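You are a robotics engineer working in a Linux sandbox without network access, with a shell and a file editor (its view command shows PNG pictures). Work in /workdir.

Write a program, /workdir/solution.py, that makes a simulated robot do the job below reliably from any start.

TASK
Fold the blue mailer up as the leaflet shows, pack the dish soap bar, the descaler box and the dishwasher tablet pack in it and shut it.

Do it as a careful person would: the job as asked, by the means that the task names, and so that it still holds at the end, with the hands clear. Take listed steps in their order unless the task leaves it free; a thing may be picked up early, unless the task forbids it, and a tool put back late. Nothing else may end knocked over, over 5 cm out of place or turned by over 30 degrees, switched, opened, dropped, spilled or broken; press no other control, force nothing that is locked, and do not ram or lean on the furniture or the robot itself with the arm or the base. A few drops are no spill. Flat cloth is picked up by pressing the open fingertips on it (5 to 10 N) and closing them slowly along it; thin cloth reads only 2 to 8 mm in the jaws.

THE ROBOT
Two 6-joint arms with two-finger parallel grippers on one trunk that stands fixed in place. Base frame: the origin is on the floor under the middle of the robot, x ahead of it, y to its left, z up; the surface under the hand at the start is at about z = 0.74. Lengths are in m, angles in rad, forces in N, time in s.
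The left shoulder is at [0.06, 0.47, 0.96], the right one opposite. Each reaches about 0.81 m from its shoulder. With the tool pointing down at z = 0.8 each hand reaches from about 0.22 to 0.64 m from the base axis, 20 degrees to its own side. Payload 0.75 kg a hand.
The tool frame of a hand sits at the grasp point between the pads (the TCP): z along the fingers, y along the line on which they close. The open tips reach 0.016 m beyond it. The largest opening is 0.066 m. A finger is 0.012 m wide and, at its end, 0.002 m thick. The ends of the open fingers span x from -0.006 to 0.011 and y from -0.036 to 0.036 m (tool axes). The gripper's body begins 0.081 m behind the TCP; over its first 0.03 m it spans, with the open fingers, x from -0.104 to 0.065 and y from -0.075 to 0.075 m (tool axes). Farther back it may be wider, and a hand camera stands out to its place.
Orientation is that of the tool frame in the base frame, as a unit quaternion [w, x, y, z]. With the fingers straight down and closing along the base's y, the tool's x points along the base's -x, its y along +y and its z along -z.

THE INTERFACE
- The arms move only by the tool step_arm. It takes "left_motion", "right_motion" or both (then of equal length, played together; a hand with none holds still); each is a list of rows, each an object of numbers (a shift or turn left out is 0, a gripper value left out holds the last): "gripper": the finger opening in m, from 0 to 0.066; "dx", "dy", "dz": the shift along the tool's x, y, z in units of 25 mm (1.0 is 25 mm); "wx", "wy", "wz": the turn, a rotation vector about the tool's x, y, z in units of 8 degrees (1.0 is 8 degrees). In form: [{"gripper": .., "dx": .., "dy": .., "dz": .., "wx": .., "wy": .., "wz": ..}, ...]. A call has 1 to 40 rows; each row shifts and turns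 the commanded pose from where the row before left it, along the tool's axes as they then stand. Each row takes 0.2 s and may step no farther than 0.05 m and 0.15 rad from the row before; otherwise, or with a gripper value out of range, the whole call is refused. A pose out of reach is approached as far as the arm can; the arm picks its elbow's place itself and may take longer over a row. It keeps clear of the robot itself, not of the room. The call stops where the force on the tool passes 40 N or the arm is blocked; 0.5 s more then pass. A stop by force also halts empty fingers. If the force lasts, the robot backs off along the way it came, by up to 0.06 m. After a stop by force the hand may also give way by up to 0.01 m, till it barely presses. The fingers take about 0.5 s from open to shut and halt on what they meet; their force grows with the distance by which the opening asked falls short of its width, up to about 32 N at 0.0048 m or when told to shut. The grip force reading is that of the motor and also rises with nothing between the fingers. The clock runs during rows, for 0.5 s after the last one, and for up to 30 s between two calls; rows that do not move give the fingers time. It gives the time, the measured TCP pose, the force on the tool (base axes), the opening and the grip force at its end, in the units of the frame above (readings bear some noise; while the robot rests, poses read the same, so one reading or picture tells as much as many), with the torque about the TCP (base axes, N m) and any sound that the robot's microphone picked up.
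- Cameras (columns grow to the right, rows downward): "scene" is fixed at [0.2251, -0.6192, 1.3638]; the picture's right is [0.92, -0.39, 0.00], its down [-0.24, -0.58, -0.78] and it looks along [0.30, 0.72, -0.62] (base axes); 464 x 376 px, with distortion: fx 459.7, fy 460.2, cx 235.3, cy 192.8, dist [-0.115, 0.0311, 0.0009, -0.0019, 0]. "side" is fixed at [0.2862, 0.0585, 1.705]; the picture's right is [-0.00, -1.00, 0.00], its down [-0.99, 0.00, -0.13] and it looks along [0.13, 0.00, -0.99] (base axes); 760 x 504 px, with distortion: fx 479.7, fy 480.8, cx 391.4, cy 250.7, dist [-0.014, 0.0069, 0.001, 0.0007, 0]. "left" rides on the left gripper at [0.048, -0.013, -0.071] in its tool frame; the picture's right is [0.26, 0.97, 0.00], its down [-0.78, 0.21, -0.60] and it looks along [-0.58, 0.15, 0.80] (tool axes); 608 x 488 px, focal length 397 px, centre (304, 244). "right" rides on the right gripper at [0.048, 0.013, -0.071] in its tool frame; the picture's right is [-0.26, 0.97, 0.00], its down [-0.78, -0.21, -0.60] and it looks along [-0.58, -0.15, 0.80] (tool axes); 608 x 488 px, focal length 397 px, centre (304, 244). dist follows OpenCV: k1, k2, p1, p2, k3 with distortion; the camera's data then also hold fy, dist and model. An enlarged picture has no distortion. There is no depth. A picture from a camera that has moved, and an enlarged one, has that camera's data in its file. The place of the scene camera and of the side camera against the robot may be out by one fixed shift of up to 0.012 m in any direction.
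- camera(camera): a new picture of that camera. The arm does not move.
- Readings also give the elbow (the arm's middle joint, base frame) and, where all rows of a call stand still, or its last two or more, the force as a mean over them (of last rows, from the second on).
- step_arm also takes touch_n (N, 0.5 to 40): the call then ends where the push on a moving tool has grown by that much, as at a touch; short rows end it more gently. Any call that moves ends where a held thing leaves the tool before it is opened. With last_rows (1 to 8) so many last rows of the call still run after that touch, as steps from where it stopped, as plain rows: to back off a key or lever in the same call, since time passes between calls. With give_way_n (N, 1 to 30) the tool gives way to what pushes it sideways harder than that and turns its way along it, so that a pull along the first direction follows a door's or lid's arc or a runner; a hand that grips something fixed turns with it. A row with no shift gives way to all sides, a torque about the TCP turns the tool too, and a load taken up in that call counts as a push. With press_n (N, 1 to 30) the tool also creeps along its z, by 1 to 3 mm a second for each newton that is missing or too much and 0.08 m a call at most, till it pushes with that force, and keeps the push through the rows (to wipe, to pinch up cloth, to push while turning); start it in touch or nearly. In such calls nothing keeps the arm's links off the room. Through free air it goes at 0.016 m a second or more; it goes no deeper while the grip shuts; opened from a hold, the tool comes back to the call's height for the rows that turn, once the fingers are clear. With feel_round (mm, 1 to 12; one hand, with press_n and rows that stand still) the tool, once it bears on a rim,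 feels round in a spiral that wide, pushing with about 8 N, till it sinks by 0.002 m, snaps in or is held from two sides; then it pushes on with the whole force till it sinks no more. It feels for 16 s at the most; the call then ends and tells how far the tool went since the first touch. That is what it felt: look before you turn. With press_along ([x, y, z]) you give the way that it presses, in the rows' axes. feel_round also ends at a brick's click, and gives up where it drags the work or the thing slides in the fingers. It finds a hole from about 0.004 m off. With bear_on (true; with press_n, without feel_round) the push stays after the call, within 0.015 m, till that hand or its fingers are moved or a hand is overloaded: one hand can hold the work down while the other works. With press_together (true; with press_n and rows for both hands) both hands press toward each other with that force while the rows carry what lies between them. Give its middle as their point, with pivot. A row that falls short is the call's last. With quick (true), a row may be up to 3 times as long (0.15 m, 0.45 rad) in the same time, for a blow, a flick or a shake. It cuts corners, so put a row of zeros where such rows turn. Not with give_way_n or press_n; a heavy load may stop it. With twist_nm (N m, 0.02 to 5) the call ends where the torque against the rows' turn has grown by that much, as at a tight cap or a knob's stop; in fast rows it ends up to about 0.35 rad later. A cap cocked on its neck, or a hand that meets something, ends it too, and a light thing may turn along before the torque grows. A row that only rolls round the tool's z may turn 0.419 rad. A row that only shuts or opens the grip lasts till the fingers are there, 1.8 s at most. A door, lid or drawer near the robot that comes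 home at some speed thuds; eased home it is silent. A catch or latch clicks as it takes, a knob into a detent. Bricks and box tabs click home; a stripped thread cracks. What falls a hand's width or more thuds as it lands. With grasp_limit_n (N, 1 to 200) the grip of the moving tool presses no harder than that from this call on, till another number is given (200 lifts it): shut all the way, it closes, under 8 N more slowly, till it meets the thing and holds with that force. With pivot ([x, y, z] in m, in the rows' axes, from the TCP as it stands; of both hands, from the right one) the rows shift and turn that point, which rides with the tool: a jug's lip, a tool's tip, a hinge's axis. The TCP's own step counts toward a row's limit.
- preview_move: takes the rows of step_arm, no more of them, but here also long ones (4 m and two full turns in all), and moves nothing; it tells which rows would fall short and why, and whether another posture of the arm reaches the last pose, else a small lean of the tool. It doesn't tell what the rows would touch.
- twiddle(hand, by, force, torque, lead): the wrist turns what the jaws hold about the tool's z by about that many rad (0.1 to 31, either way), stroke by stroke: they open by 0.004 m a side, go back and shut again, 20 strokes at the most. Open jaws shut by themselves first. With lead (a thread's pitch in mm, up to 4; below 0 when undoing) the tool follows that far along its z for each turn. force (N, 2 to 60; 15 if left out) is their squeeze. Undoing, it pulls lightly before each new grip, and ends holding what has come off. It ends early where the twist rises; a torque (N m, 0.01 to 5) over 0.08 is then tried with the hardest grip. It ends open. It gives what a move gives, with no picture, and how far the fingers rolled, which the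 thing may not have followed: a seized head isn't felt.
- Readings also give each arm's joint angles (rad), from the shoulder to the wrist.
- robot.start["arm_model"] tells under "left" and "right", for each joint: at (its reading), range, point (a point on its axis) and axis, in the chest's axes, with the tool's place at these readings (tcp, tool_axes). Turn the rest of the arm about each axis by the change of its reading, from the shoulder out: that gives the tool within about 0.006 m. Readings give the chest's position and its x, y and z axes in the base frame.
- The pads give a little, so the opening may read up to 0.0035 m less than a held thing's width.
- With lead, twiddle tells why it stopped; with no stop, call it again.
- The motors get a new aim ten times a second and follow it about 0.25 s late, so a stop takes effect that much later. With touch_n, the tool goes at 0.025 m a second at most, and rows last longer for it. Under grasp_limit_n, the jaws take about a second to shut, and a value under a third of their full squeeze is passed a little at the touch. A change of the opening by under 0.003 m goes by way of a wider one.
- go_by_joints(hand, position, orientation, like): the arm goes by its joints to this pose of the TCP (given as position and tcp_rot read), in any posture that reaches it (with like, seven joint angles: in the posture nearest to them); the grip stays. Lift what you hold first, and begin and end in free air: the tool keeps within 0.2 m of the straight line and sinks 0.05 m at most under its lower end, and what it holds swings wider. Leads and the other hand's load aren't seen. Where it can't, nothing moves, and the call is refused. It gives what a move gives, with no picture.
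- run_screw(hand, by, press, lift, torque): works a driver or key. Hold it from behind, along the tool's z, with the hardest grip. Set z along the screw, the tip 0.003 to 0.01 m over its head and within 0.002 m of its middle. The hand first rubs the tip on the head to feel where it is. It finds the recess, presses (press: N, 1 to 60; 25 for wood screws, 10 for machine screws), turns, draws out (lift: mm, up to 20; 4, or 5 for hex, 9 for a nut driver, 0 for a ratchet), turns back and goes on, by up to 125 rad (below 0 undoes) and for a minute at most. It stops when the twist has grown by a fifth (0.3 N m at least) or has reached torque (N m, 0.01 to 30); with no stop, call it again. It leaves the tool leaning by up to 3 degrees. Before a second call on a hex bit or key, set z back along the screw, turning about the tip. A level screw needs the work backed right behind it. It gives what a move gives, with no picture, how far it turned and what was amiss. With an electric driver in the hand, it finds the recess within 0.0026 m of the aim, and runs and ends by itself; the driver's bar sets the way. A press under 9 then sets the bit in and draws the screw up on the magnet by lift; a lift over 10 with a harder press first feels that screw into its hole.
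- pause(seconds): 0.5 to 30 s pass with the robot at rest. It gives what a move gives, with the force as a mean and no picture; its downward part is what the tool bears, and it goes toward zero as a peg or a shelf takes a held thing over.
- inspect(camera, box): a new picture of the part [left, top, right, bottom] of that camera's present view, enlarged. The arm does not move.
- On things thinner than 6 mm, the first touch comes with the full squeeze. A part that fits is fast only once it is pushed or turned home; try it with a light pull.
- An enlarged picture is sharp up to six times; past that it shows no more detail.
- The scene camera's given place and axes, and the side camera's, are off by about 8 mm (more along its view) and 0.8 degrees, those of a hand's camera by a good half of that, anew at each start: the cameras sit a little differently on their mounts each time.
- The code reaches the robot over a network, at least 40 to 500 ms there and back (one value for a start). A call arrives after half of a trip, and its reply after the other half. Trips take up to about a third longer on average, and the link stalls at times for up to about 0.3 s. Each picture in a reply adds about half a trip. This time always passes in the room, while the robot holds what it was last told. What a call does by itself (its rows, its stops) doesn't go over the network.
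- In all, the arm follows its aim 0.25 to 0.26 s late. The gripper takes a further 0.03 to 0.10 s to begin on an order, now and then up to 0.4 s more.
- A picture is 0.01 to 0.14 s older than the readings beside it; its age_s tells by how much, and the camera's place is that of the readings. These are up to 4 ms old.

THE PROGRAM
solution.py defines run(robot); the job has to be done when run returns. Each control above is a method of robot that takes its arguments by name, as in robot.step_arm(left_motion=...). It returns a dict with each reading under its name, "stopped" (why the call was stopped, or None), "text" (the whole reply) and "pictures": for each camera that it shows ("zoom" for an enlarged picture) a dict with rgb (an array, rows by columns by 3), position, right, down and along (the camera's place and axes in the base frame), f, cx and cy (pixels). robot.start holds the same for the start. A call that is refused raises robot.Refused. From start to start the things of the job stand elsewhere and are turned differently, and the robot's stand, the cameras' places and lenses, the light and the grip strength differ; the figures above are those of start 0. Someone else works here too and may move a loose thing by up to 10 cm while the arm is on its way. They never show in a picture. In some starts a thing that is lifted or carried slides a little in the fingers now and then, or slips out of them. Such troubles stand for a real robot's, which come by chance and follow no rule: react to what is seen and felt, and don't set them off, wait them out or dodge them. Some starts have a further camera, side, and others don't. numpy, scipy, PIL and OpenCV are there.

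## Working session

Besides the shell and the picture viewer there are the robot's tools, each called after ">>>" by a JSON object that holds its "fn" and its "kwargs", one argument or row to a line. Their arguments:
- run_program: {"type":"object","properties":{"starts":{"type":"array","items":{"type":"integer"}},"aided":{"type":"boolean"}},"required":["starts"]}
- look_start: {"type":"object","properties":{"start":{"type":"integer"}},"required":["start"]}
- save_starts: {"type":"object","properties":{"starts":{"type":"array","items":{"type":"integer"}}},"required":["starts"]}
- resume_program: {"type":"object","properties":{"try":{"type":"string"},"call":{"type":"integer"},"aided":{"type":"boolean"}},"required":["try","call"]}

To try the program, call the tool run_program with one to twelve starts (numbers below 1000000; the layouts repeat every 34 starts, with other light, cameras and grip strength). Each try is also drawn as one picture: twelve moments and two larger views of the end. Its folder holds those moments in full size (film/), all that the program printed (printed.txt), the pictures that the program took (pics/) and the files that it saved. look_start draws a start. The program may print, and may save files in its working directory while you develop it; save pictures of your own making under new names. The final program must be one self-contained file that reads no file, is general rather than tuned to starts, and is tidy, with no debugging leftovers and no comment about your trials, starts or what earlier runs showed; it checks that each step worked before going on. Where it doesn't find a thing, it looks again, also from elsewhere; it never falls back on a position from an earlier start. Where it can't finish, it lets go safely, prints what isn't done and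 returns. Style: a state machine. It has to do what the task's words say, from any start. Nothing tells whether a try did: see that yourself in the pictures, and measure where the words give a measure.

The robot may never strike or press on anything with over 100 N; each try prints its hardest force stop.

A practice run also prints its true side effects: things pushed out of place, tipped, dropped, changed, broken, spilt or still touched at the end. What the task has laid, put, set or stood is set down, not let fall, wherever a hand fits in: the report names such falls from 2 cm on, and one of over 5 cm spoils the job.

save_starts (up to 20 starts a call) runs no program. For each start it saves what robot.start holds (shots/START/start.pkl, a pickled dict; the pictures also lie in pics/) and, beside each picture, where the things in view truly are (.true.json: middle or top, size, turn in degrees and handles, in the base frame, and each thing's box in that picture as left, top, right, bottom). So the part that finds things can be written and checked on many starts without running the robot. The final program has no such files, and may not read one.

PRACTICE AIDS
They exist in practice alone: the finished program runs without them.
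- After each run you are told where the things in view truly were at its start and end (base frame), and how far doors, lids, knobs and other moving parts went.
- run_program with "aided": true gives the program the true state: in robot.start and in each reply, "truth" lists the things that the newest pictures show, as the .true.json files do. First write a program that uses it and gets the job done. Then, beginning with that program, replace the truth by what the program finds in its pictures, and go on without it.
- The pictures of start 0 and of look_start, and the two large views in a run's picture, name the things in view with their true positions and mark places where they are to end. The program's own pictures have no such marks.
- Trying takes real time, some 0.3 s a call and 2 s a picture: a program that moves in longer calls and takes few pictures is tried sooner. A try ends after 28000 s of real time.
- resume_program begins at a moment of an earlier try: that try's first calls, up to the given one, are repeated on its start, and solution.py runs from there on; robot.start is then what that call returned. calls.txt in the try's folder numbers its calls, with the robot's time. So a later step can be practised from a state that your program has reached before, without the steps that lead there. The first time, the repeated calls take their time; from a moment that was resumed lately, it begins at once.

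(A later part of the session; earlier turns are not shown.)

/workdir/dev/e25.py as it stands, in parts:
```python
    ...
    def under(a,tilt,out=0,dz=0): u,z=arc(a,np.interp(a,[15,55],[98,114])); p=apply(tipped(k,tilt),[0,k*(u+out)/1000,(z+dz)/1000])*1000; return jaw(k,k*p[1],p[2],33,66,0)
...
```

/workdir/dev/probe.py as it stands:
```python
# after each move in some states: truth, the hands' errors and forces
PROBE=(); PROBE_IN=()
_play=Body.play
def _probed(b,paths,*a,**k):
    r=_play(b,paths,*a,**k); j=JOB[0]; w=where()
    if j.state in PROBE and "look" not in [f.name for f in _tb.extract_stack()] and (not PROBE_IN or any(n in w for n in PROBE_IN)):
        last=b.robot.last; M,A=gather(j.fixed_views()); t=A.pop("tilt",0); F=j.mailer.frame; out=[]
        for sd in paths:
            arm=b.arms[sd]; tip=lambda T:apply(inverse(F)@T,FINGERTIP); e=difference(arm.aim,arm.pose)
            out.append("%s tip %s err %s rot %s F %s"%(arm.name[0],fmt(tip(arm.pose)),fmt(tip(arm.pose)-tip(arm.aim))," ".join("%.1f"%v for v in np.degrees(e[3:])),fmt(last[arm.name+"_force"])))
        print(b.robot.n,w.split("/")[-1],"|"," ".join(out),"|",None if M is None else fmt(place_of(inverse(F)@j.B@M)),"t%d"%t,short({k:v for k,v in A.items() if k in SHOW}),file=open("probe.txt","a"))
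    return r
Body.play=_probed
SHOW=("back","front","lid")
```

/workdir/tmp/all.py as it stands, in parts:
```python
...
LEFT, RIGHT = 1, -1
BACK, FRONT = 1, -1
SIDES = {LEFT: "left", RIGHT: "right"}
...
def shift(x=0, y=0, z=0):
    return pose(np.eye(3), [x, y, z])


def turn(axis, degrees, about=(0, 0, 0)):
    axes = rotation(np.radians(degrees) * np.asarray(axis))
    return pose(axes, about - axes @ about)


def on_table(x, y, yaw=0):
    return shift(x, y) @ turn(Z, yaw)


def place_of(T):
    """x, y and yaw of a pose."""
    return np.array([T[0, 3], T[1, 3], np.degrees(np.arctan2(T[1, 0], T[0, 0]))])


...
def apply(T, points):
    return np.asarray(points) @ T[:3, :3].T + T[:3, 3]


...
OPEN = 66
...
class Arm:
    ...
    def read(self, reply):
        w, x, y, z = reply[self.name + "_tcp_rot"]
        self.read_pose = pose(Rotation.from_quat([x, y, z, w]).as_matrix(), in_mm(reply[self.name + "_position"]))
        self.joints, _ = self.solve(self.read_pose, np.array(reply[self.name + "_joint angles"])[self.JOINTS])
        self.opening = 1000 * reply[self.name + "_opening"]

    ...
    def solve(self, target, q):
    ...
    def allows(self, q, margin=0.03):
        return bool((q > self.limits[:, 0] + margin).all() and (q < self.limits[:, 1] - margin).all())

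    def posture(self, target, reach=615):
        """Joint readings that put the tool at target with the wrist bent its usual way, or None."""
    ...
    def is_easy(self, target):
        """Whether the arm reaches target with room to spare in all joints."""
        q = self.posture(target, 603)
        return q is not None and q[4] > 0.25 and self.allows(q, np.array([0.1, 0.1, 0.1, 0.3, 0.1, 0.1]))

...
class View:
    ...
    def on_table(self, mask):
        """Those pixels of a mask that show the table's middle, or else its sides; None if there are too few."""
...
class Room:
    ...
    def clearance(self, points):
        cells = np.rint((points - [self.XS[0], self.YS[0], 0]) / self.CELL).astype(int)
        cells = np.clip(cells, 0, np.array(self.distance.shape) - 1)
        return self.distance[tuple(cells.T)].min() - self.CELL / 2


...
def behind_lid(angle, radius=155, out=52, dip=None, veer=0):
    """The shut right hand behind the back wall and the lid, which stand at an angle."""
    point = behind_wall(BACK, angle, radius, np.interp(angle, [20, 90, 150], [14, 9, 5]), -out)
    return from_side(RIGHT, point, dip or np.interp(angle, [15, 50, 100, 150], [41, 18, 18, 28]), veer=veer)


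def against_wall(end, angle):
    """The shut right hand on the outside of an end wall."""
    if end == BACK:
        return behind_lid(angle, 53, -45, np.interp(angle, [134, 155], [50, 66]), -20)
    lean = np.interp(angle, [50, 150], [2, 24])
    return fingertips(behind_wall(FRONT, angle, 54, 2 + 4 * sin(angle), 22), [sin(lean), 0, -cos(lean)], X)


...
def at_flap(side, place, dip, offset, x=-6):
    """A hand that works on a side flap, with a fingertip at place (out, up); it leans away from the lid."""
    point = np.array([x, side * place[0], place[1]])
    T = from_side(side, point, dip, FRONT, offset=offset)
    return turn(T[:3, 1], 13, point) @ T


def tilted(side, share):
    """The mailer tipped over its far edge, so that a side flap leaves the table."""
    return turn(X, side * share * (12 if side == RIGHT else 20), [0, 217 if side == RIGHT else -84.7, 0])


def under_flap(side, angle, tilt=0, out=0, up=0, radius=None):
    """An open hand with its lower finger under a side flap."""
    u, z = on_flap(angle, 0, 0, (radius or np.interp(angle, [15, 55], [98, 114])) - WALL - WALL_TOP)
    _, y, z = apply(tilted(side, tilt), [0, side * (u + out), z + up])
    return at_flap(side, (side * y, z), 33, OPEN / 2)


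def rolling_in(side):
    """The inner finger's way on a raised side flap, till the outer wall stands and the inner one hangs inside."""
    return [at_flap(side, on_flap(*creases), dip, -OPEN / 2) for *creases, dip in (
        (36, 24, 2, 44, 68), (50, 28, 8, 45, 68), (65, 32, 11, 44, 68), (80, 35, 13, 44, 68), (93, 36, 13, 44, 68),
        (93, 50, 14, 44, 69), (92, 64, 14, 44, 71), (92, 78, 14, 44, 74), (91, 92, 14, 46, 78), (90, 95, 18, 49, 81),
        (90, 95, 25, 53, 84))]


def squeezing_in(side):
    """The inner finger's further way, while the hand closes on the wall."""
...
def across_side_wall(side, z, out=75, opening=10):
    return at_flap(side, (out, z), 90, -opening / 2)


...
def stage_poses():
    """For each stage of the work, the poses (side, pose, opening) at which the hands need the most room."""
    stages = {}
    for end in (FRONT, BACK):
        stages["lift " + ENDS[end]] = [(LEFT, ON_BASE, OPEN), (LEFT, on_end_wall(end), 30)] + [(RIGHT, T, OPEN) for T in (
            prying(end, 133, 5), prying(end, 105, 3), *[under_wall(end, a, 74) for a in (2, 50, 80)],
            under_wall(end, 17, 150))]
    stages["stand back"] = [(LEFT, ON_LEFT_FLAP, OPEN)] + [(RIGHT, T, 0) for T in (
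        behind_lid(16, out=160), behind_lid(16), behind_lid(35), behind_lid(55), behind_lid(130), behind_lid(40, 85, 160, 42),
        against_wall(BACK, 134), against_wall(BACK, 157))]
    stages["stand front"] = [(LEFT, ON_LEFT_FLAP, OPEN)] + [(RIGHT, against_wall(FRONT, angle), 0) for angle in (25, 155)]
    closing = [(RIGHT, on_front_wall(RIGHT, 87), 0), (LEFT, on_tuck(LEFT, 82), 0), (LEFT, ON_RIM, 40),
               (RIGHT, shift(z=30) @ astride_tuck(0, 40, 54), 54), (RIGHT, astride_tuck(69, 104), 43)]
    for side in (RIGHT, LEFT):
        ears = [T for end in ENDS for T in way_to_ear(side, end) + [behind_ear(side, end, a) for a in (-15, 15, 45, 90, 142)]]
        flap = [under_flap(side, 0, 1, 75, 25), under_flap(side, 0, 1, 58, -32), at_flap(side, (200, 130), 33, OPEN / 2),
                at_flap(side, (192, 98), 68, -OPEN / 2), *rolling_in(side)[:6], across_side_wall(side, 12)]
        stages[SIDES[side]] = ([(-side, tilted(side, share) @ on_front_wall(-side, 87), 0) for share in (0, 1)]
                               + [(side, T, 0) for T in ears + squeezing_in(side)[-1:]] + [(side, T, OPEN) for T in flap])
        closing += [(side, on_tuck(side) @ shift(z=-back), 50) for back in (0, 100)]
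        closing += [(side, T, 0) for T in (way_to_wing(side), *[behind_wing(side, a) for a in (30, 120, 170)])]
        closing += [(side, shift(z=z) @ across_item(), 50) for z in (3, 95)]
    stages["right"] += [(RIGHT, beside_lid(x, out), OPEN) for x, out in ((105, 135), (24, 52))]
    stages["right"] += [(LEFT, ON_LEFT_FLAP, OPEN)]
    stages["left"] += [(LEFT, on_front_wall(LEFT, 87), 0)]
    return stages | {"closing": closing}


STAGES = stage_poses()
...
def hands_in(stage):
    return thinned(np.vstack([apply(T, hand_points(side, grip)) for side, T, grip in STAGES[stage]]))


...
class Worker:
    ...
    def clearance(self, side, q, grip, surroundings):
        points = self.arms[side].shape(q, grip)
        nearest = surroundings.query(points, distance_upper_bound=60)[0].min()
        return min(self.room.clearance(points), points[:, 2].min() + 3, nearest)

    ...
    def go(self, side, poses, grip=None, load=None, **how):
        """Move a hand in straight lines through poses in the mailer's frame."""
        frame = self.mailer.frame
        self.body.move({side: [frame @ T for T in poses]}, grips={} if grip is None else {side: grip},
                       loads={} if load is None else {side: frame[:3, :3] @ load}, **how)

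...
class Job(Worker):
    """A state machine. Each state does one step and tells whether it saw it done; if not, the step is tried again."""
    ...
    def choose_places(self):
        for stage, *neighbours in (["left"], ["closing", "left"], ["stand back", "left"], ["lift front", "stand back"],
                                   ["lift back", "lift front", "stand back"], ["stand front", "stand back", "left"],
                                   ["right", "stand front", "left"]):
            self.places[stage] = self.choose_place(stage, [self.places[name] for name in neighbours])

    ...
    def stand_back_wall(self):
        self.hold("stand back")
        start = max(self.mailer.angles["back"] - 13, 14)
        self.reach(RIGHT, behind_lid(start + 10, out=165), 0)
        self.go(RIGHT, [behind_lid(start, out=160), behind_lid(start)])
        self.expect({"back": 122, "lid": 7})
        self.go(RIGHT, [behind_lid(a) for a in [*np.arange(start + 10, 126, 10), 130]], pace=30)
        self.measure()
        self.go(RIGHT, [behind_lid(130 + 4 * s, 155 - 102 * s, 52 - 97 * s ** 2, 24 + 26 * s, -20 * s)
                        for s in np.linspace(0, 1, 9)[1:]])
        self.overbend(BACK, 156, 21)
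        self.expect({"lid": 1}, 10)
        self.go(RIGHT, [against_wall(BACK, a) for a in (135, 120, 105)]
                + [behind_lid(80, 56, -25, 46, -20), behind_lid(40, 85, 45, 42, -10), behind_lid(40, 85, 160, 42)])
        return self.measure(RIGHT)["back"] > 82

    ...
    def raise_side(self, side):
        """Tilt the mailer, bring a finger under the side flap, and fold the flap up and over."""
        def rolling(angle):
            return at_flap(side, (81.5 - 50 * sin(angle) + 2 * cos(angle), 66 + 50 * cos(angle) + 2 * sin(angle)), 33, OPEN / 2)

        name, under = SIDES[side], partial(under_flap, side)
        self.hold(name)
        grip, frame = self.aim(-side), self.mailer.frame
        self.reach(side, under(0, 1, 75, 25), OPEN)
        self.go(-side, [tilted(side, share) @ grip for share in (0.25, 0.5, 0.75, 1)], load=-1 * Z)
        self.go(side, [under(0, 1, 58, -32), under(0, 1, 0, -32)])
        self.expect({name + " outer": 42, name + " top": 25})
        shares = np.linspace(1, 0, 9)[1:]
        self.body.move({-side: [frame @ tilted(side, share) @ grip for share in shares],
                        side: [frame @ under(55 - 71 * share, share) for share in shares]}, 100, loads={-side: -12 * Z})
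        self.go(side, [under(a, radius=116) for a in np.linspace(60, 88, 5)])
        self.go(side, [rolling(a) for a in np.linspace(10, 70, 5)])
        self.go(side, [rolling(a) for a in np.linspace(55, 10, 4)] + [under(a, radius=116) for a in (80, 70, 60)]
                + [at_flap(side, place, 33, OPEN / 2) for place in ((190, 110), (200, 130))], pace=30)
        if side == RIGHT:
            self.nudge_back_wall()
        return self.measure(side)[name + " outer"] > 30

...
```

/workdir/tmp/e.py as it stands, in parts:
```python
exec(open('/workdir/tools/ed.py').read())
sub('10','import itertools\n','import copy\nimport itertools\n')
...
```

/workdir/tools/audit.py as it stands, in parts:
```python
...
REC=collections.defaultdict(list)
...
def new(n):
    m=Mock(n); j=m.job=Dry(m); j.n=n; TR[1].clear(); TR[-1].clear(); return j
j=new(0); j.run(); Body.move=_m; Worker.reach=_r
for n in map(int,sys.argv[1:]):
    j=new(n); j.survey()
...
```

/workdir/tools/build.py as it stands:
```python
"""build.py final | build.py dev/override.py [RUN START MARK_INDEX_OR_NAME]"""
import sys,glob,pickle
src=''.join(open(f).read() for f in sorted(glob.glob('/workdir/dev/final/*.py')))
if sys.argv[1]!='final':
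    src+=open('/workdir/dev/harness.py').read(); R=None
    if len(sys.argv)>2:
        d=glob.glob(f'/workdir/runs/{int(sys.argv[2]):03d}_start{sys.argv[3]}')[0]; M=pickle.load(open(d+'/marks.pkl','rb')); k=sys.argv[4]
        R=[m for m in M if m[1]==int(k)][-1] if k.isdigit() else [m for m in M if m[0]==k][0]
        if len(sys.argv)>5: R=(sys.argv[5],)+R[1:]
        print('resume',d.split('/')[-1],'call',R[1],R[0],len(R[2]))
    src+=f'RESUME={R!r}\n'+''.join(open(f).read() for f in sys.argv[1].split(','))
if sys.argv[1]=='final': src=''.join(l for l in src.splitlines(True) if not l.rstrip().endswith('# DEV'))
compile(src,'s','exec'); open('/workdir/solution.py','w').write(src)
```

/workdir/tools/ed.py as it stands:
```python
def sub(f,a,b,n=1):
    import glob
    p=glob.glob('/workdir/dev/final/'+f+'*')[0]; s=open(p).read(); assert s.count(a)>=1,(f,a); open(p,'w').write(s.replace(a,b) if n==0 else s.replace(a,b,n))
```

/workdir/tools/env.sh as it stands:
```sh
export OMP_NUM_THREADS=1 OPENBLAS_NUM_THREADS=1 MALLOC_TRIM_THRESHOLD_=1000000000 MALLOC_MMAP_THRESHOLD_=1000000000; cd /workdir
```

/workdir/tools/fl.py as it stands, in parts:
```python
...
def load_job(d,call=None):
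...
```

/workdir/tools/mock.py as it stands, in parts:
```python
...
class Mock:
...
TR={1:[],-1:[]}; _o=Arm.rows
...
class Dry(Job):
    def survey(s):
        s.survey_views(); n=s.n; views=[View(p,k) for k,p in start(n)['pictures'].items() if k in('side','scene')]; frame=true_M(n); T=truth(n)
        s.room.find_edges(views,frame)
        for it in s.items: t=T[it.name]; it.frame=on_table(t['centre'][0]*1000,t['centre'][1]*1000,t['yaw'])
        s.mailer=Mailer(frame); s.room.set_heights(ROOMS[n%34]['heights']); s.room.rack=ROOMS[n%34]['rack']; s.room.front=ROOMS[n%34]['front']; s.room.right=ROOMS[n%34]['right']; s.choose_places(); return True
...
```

```bash
cd /workdir; . tools/env.sh; cat tools/fl.py | head -40 | cut -c1-220; cat > tmp/r245.py <<'E'
exec(open('/workdir/tools/fl.py').read())
d='/workdir/runs/079_start245'
M=pickle.load(open(d+'/marks.pkl','rb')); print([(m[0],m[1]) for m in M])
j=load_job(d,M[-1][1])
print({k:place_of(p).round() for k,p in j.places.items()}, j.room.rack)
a=j.arms[RIGHT]
for pl in ((387,-142,9),(385,-140,10),place_of(j.places['right'])):
    F=on_table(*pl); print(pl,[a.posture(F@T) is not None for s,T,_ in STAGES['right'] if s==RIGHT].count(False))
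    for T in [at_flap(RIGHT,(192,98),68,-OPEN/2)]+rolling_in(RIGHT)[::2]+squeezing_in(RIGHT)[::2]+[across_side_wall(RIGHT,12)]:
        q=a.posture(F@T); print('  ',(F@T)[:3,3].round(),None if q is None else q.round(2))
print(a.limits if hasattr(a,'limits') else vars(a).keys())
E
python3 tmp/r245.py
```

```text
import sys,pickle,glob,json,os,time
sys.path.insert(0,'/workdir/tools'); from mont import mont
exec(compile(''.join(open(f).read() for f in sorted(glob.glob('/workdir/dev/final/*.py'))),'/workdir/tmp/all.py','exec'))
open('/workdir/tmp/all.py','w').write(''.join(open(f).read() for f in sorted(glob.glob('/workdir/dev/final/*.py'))))
np.set_printoptions(precision=1,suppress=True,linewidth=200)
TP=pickle.load(open('/workdir/tmp/true_pose.pkl','rb'))
def true_M(s): y,c=TP[s%34]; return on_table(c[0],c[1],np.degrees(y))
def start(s): return pickle.load(open(f'/workdir/shots/{s}/start.pkl','rb'))
def truth(s):
    T={}
    for f in glob.glob(f'/workdir/shots/{s}/pics/*.true.json'):
        for t in json.load(open(f))['things']: T[t['name']]=t
    return T
SAVED=list(range(34))+list(range(1020,1040))
def rundir(n,s=None): return sorted(glob.glob(f'/workdir/runs/{n:03d}_start{"*" if s is None else s}'))
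def overlay(view,rgb,m,col=(0,255,255),reach=3):
    im=rgb[:,:,::-1].copy()
    P=m.poses()
    for T,o in zip(P,OUTLINES):
        p=np.vstack([np.linspace(a,b,12) for a,b in zip(o,np.roll(o,-1,0))]); sg=np.sign((view.eye-T[:3,3])@T[:3,2]); Q=apply(T,np.c_[p,np.full(len(p),sg*1.4)]); uv,d=view.project(Q)
        vis=(m.first_hit(view.eye,Q-view.eye)>1-4/d)&(d>15)
        for i in range(len(uv)-1):
            if vis[i] and vis[i+1]: cv2.line(im,tuple(np.int32(uv[i]*8)),tuple(np.int32(uv[i+1]*8)),col,1,cv2.LINE_AA,3)
    if reach:
        p,_,a,ms=match_edges(view,m,reach)
        for u in view.project(p+a*ms[:,None])[0]: cv2.circle(im,tuple(np.int32(u*8)),12,(0,0,255),-1,cv2.LINE_AA,3)
    return im
def load_log(d):
    L=pickle.load(open(d+'/log.pkl','rb')); V=[e for e in L if e['kind']=='view']
    F=sorted((f for f in glob.glob(d+'/pics/*.png') if not os.path.basename(f).startswith('000')),key=lambda f:int(os.path.basename(f).split('_')[0]))
    for e,f in zip(V[::-1],F[::-1]): e['file']=f
    return L
def load_start(d):
    st=pickle.load(open(d+'/start.pkl','rb'))
    for n,p in st['pictures'].items(): p['rgb']=cv2.imread(f'{d}/pics/000_{n}.png')[:,:,::-1]
    return st
def rgb_of(d,e): return cv2.imread(e['file'])[:,:,::-1]
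def view_of(d,e):
    v=View({**e['meta'],'rgb':rgb_of(d,e)},e['source'],e['joints']); v.pose=e.get('pose',v.pose); return v
def load_job(d,call=None):
[('survey the table', 0), ('lay the blank straight', 30)]
{'left': array([405., -80.,  10.]), 'closing': array([365., -70., -10.]), 'stand back': array([385., -50.,   0.]), 'lift front': array([385., -50.,   0.]), 'lift back': array([365., -20.,   0.]), 'stand front': array([385., -50.,   0.]), 'right': array([ 385., -140.,   10.])} 245.0
(387, -142, 9) 0
   [ 410. -369.   99.] [0.1 0.2 2.2 0.7 0.6 2.4]
   [ 405. -338.   84.] [0.2 0.2 2.2 0.8 0.5 2.4]
   [ 395. -276.  109.] [0.3 0.2 2.2 0.7 0.5 2.8]
   [ 386. -221.  100.] [0.5 0.2 2.1 0.6 0.5 2.9]
   [ 385. -211.   80.] None
   [ 384. -209.   60.] [ 0.6  0.4  2.1  0.2  0.4 -2.9]
   [ 384. -207.   50.] [ 0.7  0.4  2.  -0.   0.4 -2.7]
   [ 384. -206.   47.] [ 0.7  0.4  2.  -0.1  0.4 -2.6]
   [ 384. -208.   39.] [ 0.7  0.4  2.  -0.1  0.4 -2.6]
   [ 385. -212.   33.] [ 0.7  0.5  2.  -0.2  0.5 -2.5]
   [ 386. -216.   29.] [ 0.7  0.5  2.  -0.2  0.5 -2.5]
   [ 387. -223.   27.] [ 0.7  0.5  2.  -0.2  0.4 -2.5]
(385, -140, 10) 0
   [ 412. -367.   99.] [0.1 0.2 2.2 0.7 0.6 2.4]
   [ 406. -336.   84.] [0.2 0.2 2.2 0.8 0.6 2.4]
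   [ 395. -274.  109.] [0.4 0.2 2.2 0.7 0.5 2.7]
   [ 386. -219.  100.] [0.5 0.2 2.1 0.6 0.5 2.9]
   [ 384. -209.   80.] [0.6 0.3 2.1 0.5 0.4 3. ]
   [ 384. -207.   60.] [ 0.6  0.4  2.1  0.2  0.4 -3. ]
   [ 383. -205.   50.] [ 0.7  0.4  2.  -0.   0.4 -2.7]
   [ 383. -205.   47.] [ 0.7  0.4  2.  -0.1  0.4 -2.6]
   [ 383. -206.   39.] [ 0.7  0.4  2.  -0.1  0.4 -2.6]
   [ 384. -210.   33.] [ 0.7  0.5  2.  -0.2  0.5 -2.5]
   [ 385. -214.   29.] [ 0.7  0.5  2.  -0.2  0.5 -2.5]
   [ 386. -221.   27.] [ 0.7  0.5  2.  -0.2  0.4 -2.5]
[ 385. -140.   10.] 0
   [ 412. -367.   99.] [0.1 0.2 2.2 0.7 0.6 2.4]
   [ 406. -336.   84.] [0.2 0.2 2.2 0.8 0.6 2.4]
   [ 395. -274.  109.] [0.4 0.2 2.2 0.7 0.5 2.7]
   [ 386. -219.  100.] [0.5 0.2 2.1 0.6 0.5 2.9]
   [ 384. -209.   80.] [0.6 0.3 2.1 0.5 0.4 3. ]
   [ 384. -207.   60.] [ 0.6  0.4  2.1  0.2  0.4 -3. ]
   [ 383. -205.   50.] [ 0.7  0.4  2.  -0.   0.4 -2.7]
   [ 383. -205.   47.] [ 0.7  0.4  2.  -0.1  0.4 -2.6]
   [ 383. -206.   39.] [ 0.7  0.4  2.  -0.1  0.4 -2.6]
   [ 384. -210.   33.] [ 0.7  0.5  2.  -0.2  0.5 -2.5]
   [ 385. -214.   29.] [ 0.7  0.5  2.  -0.2  0.5 -2.5]
   [ 386. -221.   27.] [ 0.7  0.5  2.  -0.2  0.4 -2.5]
[[-3.1  3.1]
 [-1.8  1.2]
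 [ 0.   3.1]
 [-3.1  3.1]
 [-1.8  2.2]
 [-3.1  3.1]]
```

```bash
cd /workdir; . tools/env.sh; python3 - <<'E'
s=open('/workdir/tools/audit.py').read()
s=s[:s.index("for n in map(int,sys.argv[1:]):")]+'''
rng=np.random.default_rng(int(sys.argv[1])); j=new(int(sys.argv[1]))
for stage in STAGES:
    bad=collections.Counter(); ok=0; tried=0; ex={}
    while ok<int(sys.argv[2]) and tried<900:
        tried+=1; pl=[rng.uniform(265,435),rng.uniform(-170,110),rng.uniform(-30,30)]; P=on_table(*pl)
        if not all(j.arms[s].is_easy(P@T) for s,T,_ in STAGES[stage]): continue
        F=P@on_table(*rng.uniform(-1,1,3)*[8,8,4])
        if not all(j.arms[s].posture(F@T) is not None for s,T,_ in STAGES[stage]): continue
        ok+=1; Q={}
        for s,T,w in REC[stage]:
            a=j.arms[s]
            if w.endswith('reach') or s not in Q: q=a.posture(F@T); good=q is not None
            else: q,good=a.solve(F@T,Q[s]); good=good and a.allows(q)
            if not good: k=SIDES[s][0]+' '+w; bad[k]+=1; ex[k]=(np.round(pl),None if q is None else q.round(1)); break
            Q[s]=q
    print(stage,'ok',ok,'of',tried,[(k,v,*ex[k]) for k,v in bad.items()]); sys.stdout.flush()
'''
open('/workdir/tools/audit2.py','w').write(s)
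E
(timeout 500 python3 tools/audit2.py 7 100 > tmp/au0.txt 2>&1 &); timeout 500 python3 tools/audit2.py 12 100 > tmp/au1.txt 2>&1; sleep 15; cat tmp/au0.txt tmp/au1.txt | grep -v park | sed 's/array//g' | cut -c1-700
```

```text
lift front ok 100 of 202 []
lift back ok 100 of 301 []
stand back ok 100 of 259 [('r stand_back_wall:1880.7', 1, ([293.,  58., -28.]), ([ 1.1,  0.4,  2.2,  3.1,  0.7, -1.5]))]
stand front ok 100 of 160 []
right ok 52 of 900 [('r lock_side:1968.6', 1, ([273., -79.,  29.]), ([0.9, 0.3, 2.2, 0.6, 0.4, 3.1]))]
left ok 42 of 900 [('l lock_side:1968.6', 1, ([289., 100., -28.]), ([0.8, 0.3, 2.2, 0.6, 0.4, 3. ]))]
closing ok 71 of 900 []
lift front ok 100 of 222 []
lift back ok 100 of 283 []
stand back ok 100 of 322 [('r stand_back_wall:1880.5', 1, ([273.,  35., -28.]), ([ 1. ,  0.3,  2.4,  3.1,  0.8, -1.5])), ('r stand_back_wall:1880.7', 1, ([266.,  60., -25.]), ([ 1.1,  0.3,  2.3,  3. ,  0.7, -1.5]))]
stand front ok 100 of 178 []
right ok 49 of 900 [('r fold_ears:1912.1', 1, ([385.,  59.,   4.]), ([ 0.5,  1.2,  0.8,  1. ,  1.2, -0.6]))]
left ok 39 of 900 [('l lock_side:1968.1', 1, ([340.,  93.,   4.]), ([0.6, 0. , 2.5, 0.6, 0.3, 3.3]))]
closing ok 74 of 900 []
```

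```bash
cd /workdir; . tools/env.sh; cat > tools/places.py <<'E'
src=open('/workdir/tools/mock.py').read().split("if __name__")[0]; exec(src)
for n in map(int,sys.argv[1:]):
    m=Mock(n); j=m.job=Dry(m); j.n=n; TR[1].clear(); TR[-1].clear()
    try: j.survey()
    except Trouble as t: print(n,t)
    print(n,*["%s %s(%d)"%(k[:1]+k.split()[-1][:1]," ".join("%d"%v for v in place_of(p).round()),min(j.room.clearance(apply(p,hands_in(k))),25)) for k,p in j.places.items()],sep=' | '); sys.stdout.flush()
E
(python3 tools/places.py $(seq 0 2 33) > tmp/pl0.txt 2>&1 &); python3 tools/places.py $(seq 1 2 33) > tmp/pl1.txt 2>&1; sleep 8; cat tmp/pl0.txt tmp/pl1.txt | sort -n > tmp/pl_old.txt
python3 - <<'E'
exec(open('/workdir/tools/ed.py').read())
sub('20',"np.array([0.1, 0.1, 0.1, 0.3, 0.1, 0.1])","np.array([0.1, 0.1, 0.1, 0.3, 0.1, 0.2])")
sub('75',"*rolling_in(side)[:6], across_side_wall(side, 12)]","*rolling_in(side), across_side_wall(side, 12)]")
sub('75','''def against_wall(end, angle):''','''def down_the_lid():
    """The hand's way from behind the lid, which leans forward, to the back wall."""
    return [behind_lid(130 + 4 * s, 155 - 102 * s, 52 - 97 * s ** 2, 24 + 26 * s, -20 * s) for s in np.linspace(0, 1, 9)]


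def against_wall(end, angle):''')
sub('75',"""behind_lid(16), behind_lid(35), behind_lid(55), behind_lid(130), behind_lid(40, 85, 160, 42),
        against_wall(BACK, 134), against_wall(BACK, 157))]""","""behind_lid(16), behind_lid(35), behind_lid(55), behind_lid(40, 85, 160, 42),
        *down_the_lid(), against_wall(BACK, 157))]""")
sub('90',"""        self.go(RIGHT, [behind_lid(130 + 4 * s, 155 - 102 * s, 52 - 97 * s ** 2, 24 + 26 * s, -20 * s)
                        for s in np.linspace(0, 1, 9)[1:]])
""","""        self.go(RIGHT, down_the_lid()[1:])
""")
sub('75','''    """The mailer tipped over its far edge, so that a side flap leaves the table."""
    return turn(X, side * share * (12 if side == RIGHT else 20), [0, 217 if side == RIGHT else -84.7, 0])''','''    """The mailer tipped over its far edge, so that a side flap leaves the table."""
    if side == RIGHT:
        return turn(X, -12 * share, [0, 217, 0])
    return shift(z=5 * share) @ turn(X, 20 * share, [0, -84.7, 0])''')
sub('90',"""        self.go(side, [under(0, 1, 58, -32), under(0, 1, 0, -32)])
""","""        self.go(side, [under(0, 1, out, (-36, -50, -24)[self.tries % 3]) for out in (58, 0)])
""")
E
(python3 tools/places.py $(seq 0 2 33) > tmp/pl0.txt 2>&1 &); python3 tools/places.py $(seq 1 2 33) > tmp/pl1.txt 2>&1; sleep 8; cat tmp/pl0.txt tmp/pl1.txt | sort -n > tmp/pl_new.txt; diff tmp/pl_old.txt tmp/pl_new.txt | head -40; grep "^7 \|^3 \|^23 " tmp/pl_new.txt
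```

```text
Binary files tmp/pl_old.txt and tmp/pl_new.txt differgrep: tmp/pl_new.txt: binary file matches
```

```bash
cd /workdir; . tools/env.sh; sleep 20; pgrep -f places.py; python3 tools/places.py $(seq 0 2 33) > tmp/pl0.txt 2>&1 & python3 tools/places.py $(seq 1 2 33) > tmp/pl1.txt 2>&1; wait; cat tmp/pl0.txt tmp/pl1.txt | sort -n > tmp/pl_new.txt; wc -l tmp/pl_old.txt tmp/pl_new.txt; diff -a <(tr -d '\0' < tmp/pl_old.txt) tmp/pl_new.txt | head -40; echo; grep -a "^7 \|^3 \|^23 " tmp/pl_new.txt
```

```text
  33 tmp/pl_old.txt
  34 tmp/pl_new.txt
  67 total
1,7c1,7
< 0 | ll 375 -10 0(22) | cc 375 -10 0(25) | sb 365 0 0(25) | lf 365 0 0(25) | lb 365 0 0(25) | sf 365 0 0(25) | rr 375 10 0(22)
< 1 | ll 405 0 10(19) | cc 385 -10 10(25) | sb 335 0 0(25) | lf 315 -30 20(17) | lb 305 40 0(25) | sf 405 0 10(25) | rr 385 10 0(25)
< 2 | ll 375 -10 0(22) | cc 375 -10 0(25) | sb 365 0 0(25) | lf 365 0 0(25) | lb 365 0 0(25) | sf 365 0 0(25) | rr 375 10 0(22)
< 3 | ll 365 -130 0(12) | cc 335 -70 0(12) | sb 365 -130 0(25) | lf 365 -80 0(25) | lb 345 -40 0(25) | sf 365 -130 0(25) | rr 425 -50 -10(25)
< 4 | ll 375 -10 0(22) | cc 375 -10 0(25) | sb 345 -10 0(17) | lf 345 -10 0(15) | lb 345 -10 0(25) | sf 345 -10 0(17) | rr 375 10 0(22)
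< 5 | ll 385 -50 0(22) | cc 385 -50 0(25) | sb 385 -50 0(25) | lf 385 -50 0(25) | lb 385 0 0(25) | sf 385 -50 0(25) | rr 385 10 0(25)
< 6 | ll 375 -10 0(22) | cc 375 -10 0(25) | sb 345 0 0(22) | lf 345 0 0(15) | lb 345 0 0(25) | sf 345 0 0(17) | rr 375 10 0(22)
---
> 0 | ll 375 -30 0(22) | cc 375 -30 0(25) | sb 375 -30 0(25) | lf 375 -30 0(25) | lb 375 -10 0(25) | sf 375 -30 0(25) | rr 375 30 0(22)
> 1 | ll 405 0 10(19) | cc 385 -10 10(25) | sb 335 0 0(25) | lf 315 -30 20(17) | lb 305 40 0(25) | sf 405 0 10(25) | rr 385 30 0(25)
> 2 | ll 375 -30 0(22) | cc 375 -30 0(25) | sb 375 -30 0(25) | lf 375 -30 0(25) | lb 375 -10 0(25) | sf 375 -30 0(25) | rr 375 30 0(22)
> 3 | ll 415 -100 10(8) | cc 335 -70 0(12) | sb 385 -60 0(17) | lf 385 -60 0(25) | lb 365 -20 0(25) | sf 385 -60 0(25) | rr 425 -40 -10(23)
> 4 | ll 375 -30 0(22) | cc 375 -30 0(25) | sb 345 -10 0(17) | lf 345 -10 0(15) | lb 345 -10 0(25) | sf 345 -10 0(17) | rr 375 30 0(22)
> 5 | ll 385 -50 0(22) | cc 385 -50 0(25) | sb 385 -50 0(25) | lf 385 -50 0(25) | lb 385 0 0(25) | sf 385 -50 0(25) | rr 415 -30 -10(25)
> 6 | ll 375 -30 0(22) | cc 375 -30 0(25) | sb 345 -20 0(18) | lf 345 -20 0(15) | lb 345 -20 0(25) | sf 345 -20 0(17) | rr 375 30 0(22)
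9,26c9,26
< 8 | ll 375 -80 0(18) | cc 375 -50 0(17) | sb 365 -70 -20(9) | lf 385 -40 -10(23) | lb 355 -10 -10(25) | sf 365 -70 -20(25) | rr 365 20 0(12)
< 9 | ll 375 -50 0(19) | cc 375 -50 0(15) | sb 375 -50 0(25) | lf 375 -50 0(25) | lb 365 -20 0(25) | sf 375 -50 0(25) | rr 375 10 0(22)
< 10 | ll 375 -10 0(22) | cc 375 -10 0(25) | sb 345 -50 -20(19) | lf 315 -30 20(17) | lb 305 -20 0(25) | sf 345 -50 -20(25) | rr 395 20 -10(12)
< 11 | ll 375 -10 0(18) | cc 375 -10 0(15) | sb 365 0 0(25) | lf 365 0 0(25) | lb 365 0 0(25) | sf 365 0 0(25) | rr 375 10 0(22)
< 12 | ll 375 -80 0(17) | cc 375 -50 0(18) | sb 335 -50 0(22) | lf 355 -30 0(23) | lb 355 -30 0(25) | sf 375 -80 0(25) | rr 415 -60 -10(25)
< 13 | ll 375 -40 0(17) | cc 375 -40 0(25) | sb 335 -10 0(17) | lf 355 0 0(23) | lb 355 0 0(25) | sf 375 -40 0(25) | rr 375 10 0(22)
< 14 | ll 415 -100 10(7) | cc 385 -50 0(18) | sb 395 -70 0(25) | lf 395 -70 0(25) | lb 365 -20 0(25) | sf 395 -70 0(25) | rr 415 -30 -10(25)
< 15 | ll 375 -30 0(17) | cc 375 -30 0(25) | sb 355 -20 0(17) | lf 355 -20 0(23) | lb 355 -20 0(25) | sf 355 -20 0(25) | rr 375 10 0(22)
< 16 | ll 375 -10 0(22) | cc 375 -10 0(25) | sb 365 0 0(25) | lf 365 0 0(25) | lb 365 0 0(25) | sf 365 0 0(25) | rr 375 10 0(22)
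< 17 | ll 375 -40 0(17) | cc 375 -50 0(18) | sb 375 -40 0(25) | lf 375 -40 0(25) | lb 365 -20 0(25) | sf 375 -40 0(25) | rr 375 10 0(22)
< 18 | ll 405 -50 10(22) | cc 405 -40 0(17) | sb 375 -30 0(25) | lf 375 -30 0(25) | lb 375 -10 0(25) | sf 375 -30 0(25) | rr 375 10 0(19)
< 19 | ll 375 -10 0(22) | cc 375 -10 0(25) | sb 365 0 0(25) | lf 365 0 0(25) | lb 365 0 0(25) | sf 365 0 0(25) | rr 375 10 0(22)
< 20 | ll 375 -40 0(18) | cc 375 -40 0(15) | sb 375 -40 0(22) | lf 375 -40 0(25) | lb 365 -20 0(25) | sf 375 -40 0(25) | rr 375 10 0(22)
< 21 | ll 375 -10 0(22) | cc 375 -10 0(25) | sb 365 0 0(25) | lf 365 0 0(25) | lb 365 0 0(25) | sf 365 0 0(25) | rr 375 10 0(22)
< 22 | ll 375 -10 0(22) | cc 375 -10 0(25) | sb 365 -10 0(22) | lf 365 -10 0(25) | lb 365 -10 0(25) | sf 365 -10 0(25) | rr 375 10 0(22)
< 23 | ll 365 -120 0(12) | cc 365 -60 0(25) | sb 365 -120 0(25) | lf 325 -80 10(19) | lb 315 -50 10(25) | sf 365 -120 0(25) | rr 425 -50 -10(25)
< 24 | ll 375 -10 0(22) | cc 375 -10 0(25) | sb 365 0 0(25) | lf 365 0 0(25) | lb 365 0 0(25) | sf 365 0 0(25) | rr 375 10 0(22)
< 25 | ll 375 -10 0(22) | cc 375 -10 0(25) | sb 365 0 0(25) | lf 365 0 0(25) | lb 365 0 0(25) | sf 365 0 0(25) | rr 375 10 0(22)
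---
> 8 | ll 375 -80 0(18) | cc 375 -50 0(17) | sb 365 -70 -20(9) | lf 385 -40 -10(23) | lb 355 -10 -10(25) | sf 365 -70 -20(25) | rr 365 30 0(12)
> 9 | ll 375 -40 0(17) | cc 365 -50 0(17) | sb 375 -40 0(25) | lf 375 -40 0(25) | lb 365 -20 0(25) | sf 375 -40 0(25) | rr 405 0 -10(22)
> 10 | ll 375 -30 0(19) | cc 375 -30 0(25) | sb 345 -50 -20(19) | lf 315 -30 20(17) | lb 305 -20 0(25) | sf 345 -50 -20(25) | rr 395 20 -10(12)
> 11 | ll 375 -30 0(22) | cc 375 -30 0(25) | sb 375 -30 0(25) | lf 375 -30 0(25) | lb 375 -10 0(25) | sf 375 -30 0(25) | rr 375 30 0(22)

3 | ll 415 -100 10(8) | cc 335 -70 0(12) | sb 385 -60 0(17) | lf 385 -60 0(25) | lb 365 -20 0(25) | sf 385 -60 0(25) | rr 425 -40 -10(23)
7 | ll 415 -100 10(18) | cc 335 -80 -10(15) | sb 395 -70 0(25) | lf 395 -70 0(25) | lb 365 -20 0(25) | sf 395 -70 0(25) | rr 415 -30 -10(23)
23 | ll 355 -30 0(2) | cc 355 -30 0(25) | sb 355 -30 0(25) | lf 325 -80 10(19) | lb 315 -50 10(25) | sf 355 -30 0(25) | rr 375 30 0(22)
```

```bash
cd /workdir; . tools/env.sh; python3 - <<'E'
exec(open('/workdir/tools/ed.py').read())
sub('20',"np.array([0.1, 0.1, 0.1, 0.3, 0.1, 0.2])","np.array([0.1, 0.1, 0.1, 0.3, 0.1, 0.1])")
E
python3 tools/places.py $(seq 0 2 33) > tmp/pl0.txt 2>&1 & python3 tools/places.py $(seq 1 2 33) > tmp/pl1.txt 2>&1; wait; cat tmp/pl0.txt tmp/pl1.txt | sort -n > tmp/pl_new.txt; diff -a <(tr -d '\0' < tmp/pl_old.txt) tmp/pl_new.txt | head -20
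cat > tmp/r245.py <<'E'
exec(open('/workdir/tools/fl.py').read())
d='/workdir/runs/079_start245'
j=load_job(d,30); j.choose_places()
print({k:(place_of(p).round(),round(j.room.clearance(apply(p,hands_in(k))))) for k,p in j.places.items()})
E
python3 tmp/r245.py
```

```text
10c10
< 9 | ll 375 -50 0(19) | cc 375 -50 0(15) | sb 375 -50 0(25) | lf 375 -50 0(25) | lb 365 -20 0(25) | sf 375 -50 0(25) | rr 375 10 0(22)
---
> 9 | ll 375 -40 0(17) | cc 365 -50 0(17) | sb 375 -40 0(25) | lf 375 -40 0(25) | lb 365 -20 0(25) | sf 375 -40 0(25) | rr 375 10 0(22)
13,16c13,16
< 12 | ll 375 -80 0(17) | cc 375 -50 0(18) | sb 335 -50 0(22) | lf 355 -30 0(23) | lb 355 -30 0(25) | sf 375 -80 0(25) | rr 415 -60 -10(25)
< 13 | ll 375 -40 0(17) | cc 375 -40 0(25) | sb 335 -10 0(17) | lf 355 0 0(23) | lb 355 0 0(25) | sf 375 -40 0(25) | rr 375 10 0(22)
< 14 | ll 415 -100 10(7) | cc 385 -50 0(18) | sb 395 -70 0(25) | lf 395 -70 0(25) | lb 365 -20 0(25) | sf 395 -70 0(25) | rr 415 -30 -10(25)
< 15 | ll 375 -30 0(17) | cc 375 -30 0(25) | sb 355 -20 0(17) | lf 355 -20 0(23) | lb 355 -20 0(25) | sf 355 -20 0(25) | rr 375 10 0(22)
---
> 12 | ll 375 -80 0(19) | cc 375 -50 0(18) | sb 335 -50 0(22) | lf 355 -30 0(23) | lb 355 -30 0(25) | sf 375 -80 0(25) | rr 415 -60 -10(25)
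> 13 | ll 375 -40 0(19) | cc 375 -40 0(25) | sb 335 -10 0(17) | lf 355 0 0(23) | lb 355 0 0(25) | sf 375 -40 0(25) | rr 375 10 0(22)
> 14 | ll 415 -100 10(8) | cc 385 -50 0(18) | sb 395 -70 0(25) | lf 395 -70 0(25) | lb 365 -20 0(25) | sf 395 -70 0(25) | rr 415 -30 -10(25)
> 15 | ll 375 -30 0(19) | cc 375 -30 0(25) | sb 355 -20 0(17) | lf 355 -20 0(23) | lb 355 -20 0(25) | sf 355 -20 0(25) | rr 375 10 0(22)
30c30
< 29 | ll 375 -10 0(19) | cc 375 -10 0(25) | sb 365 0 0(25) | lf 365 0 0(25) | lb 365 0 0(25) | sf 365 0 0(25) | rr 375 10 0(22)
---
> 29 | ll 375 -10 0(21) | cc 375 -10 0(25) | sb 365 0 0(25) | lf 365 0 0(25) | lb 365 0 0(25) | sf 365 0 0(25) | rr 375 10 0(22)
32a33
> 32 | ll 375 -10 0(17) | cc 375 -10 0(25) | sb 375 0 -10(18) | lf 355 0 0(23) | lb 355 0 0(25) | sf 375 0 -10(25) | rr 375 10 0(22)
{'left': (array([ 415., -100.,   10.]), 8), 'closing': (array([365., -70., -10.]), 12), 'stand back': (array([385., -60.,   0.]), 22), 'lift front': (array([385., -60.,   0.]), 52), 'lift back': (array([365., -20.,   0.]), 112), 'stand front': (array([385., -60.,   0.]), 28), 'right': (array([435., -30., -10.]), 16)}
```

```bash
cd /workdir; . tools/env.sh; python3 - <<'E'
exec(open('/workdir/tools/ed.py').read())
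sub('75',"under_flap(side, 0, 1, 58, -32)","under_flap(side, 0, 1, 58, -36)")
E
cat > dev/t.py <<'E'
SHOW=("back","front","left outer","right outer","base")
PROBE=("raise the left wall","raise the right wall"); PROBE_IN=("raise_side",); Job.TRIES=4
E
python3 tools/build.py dev/aid.py,dev/probe.py,dev/t.py
```

```text
(no output)
```

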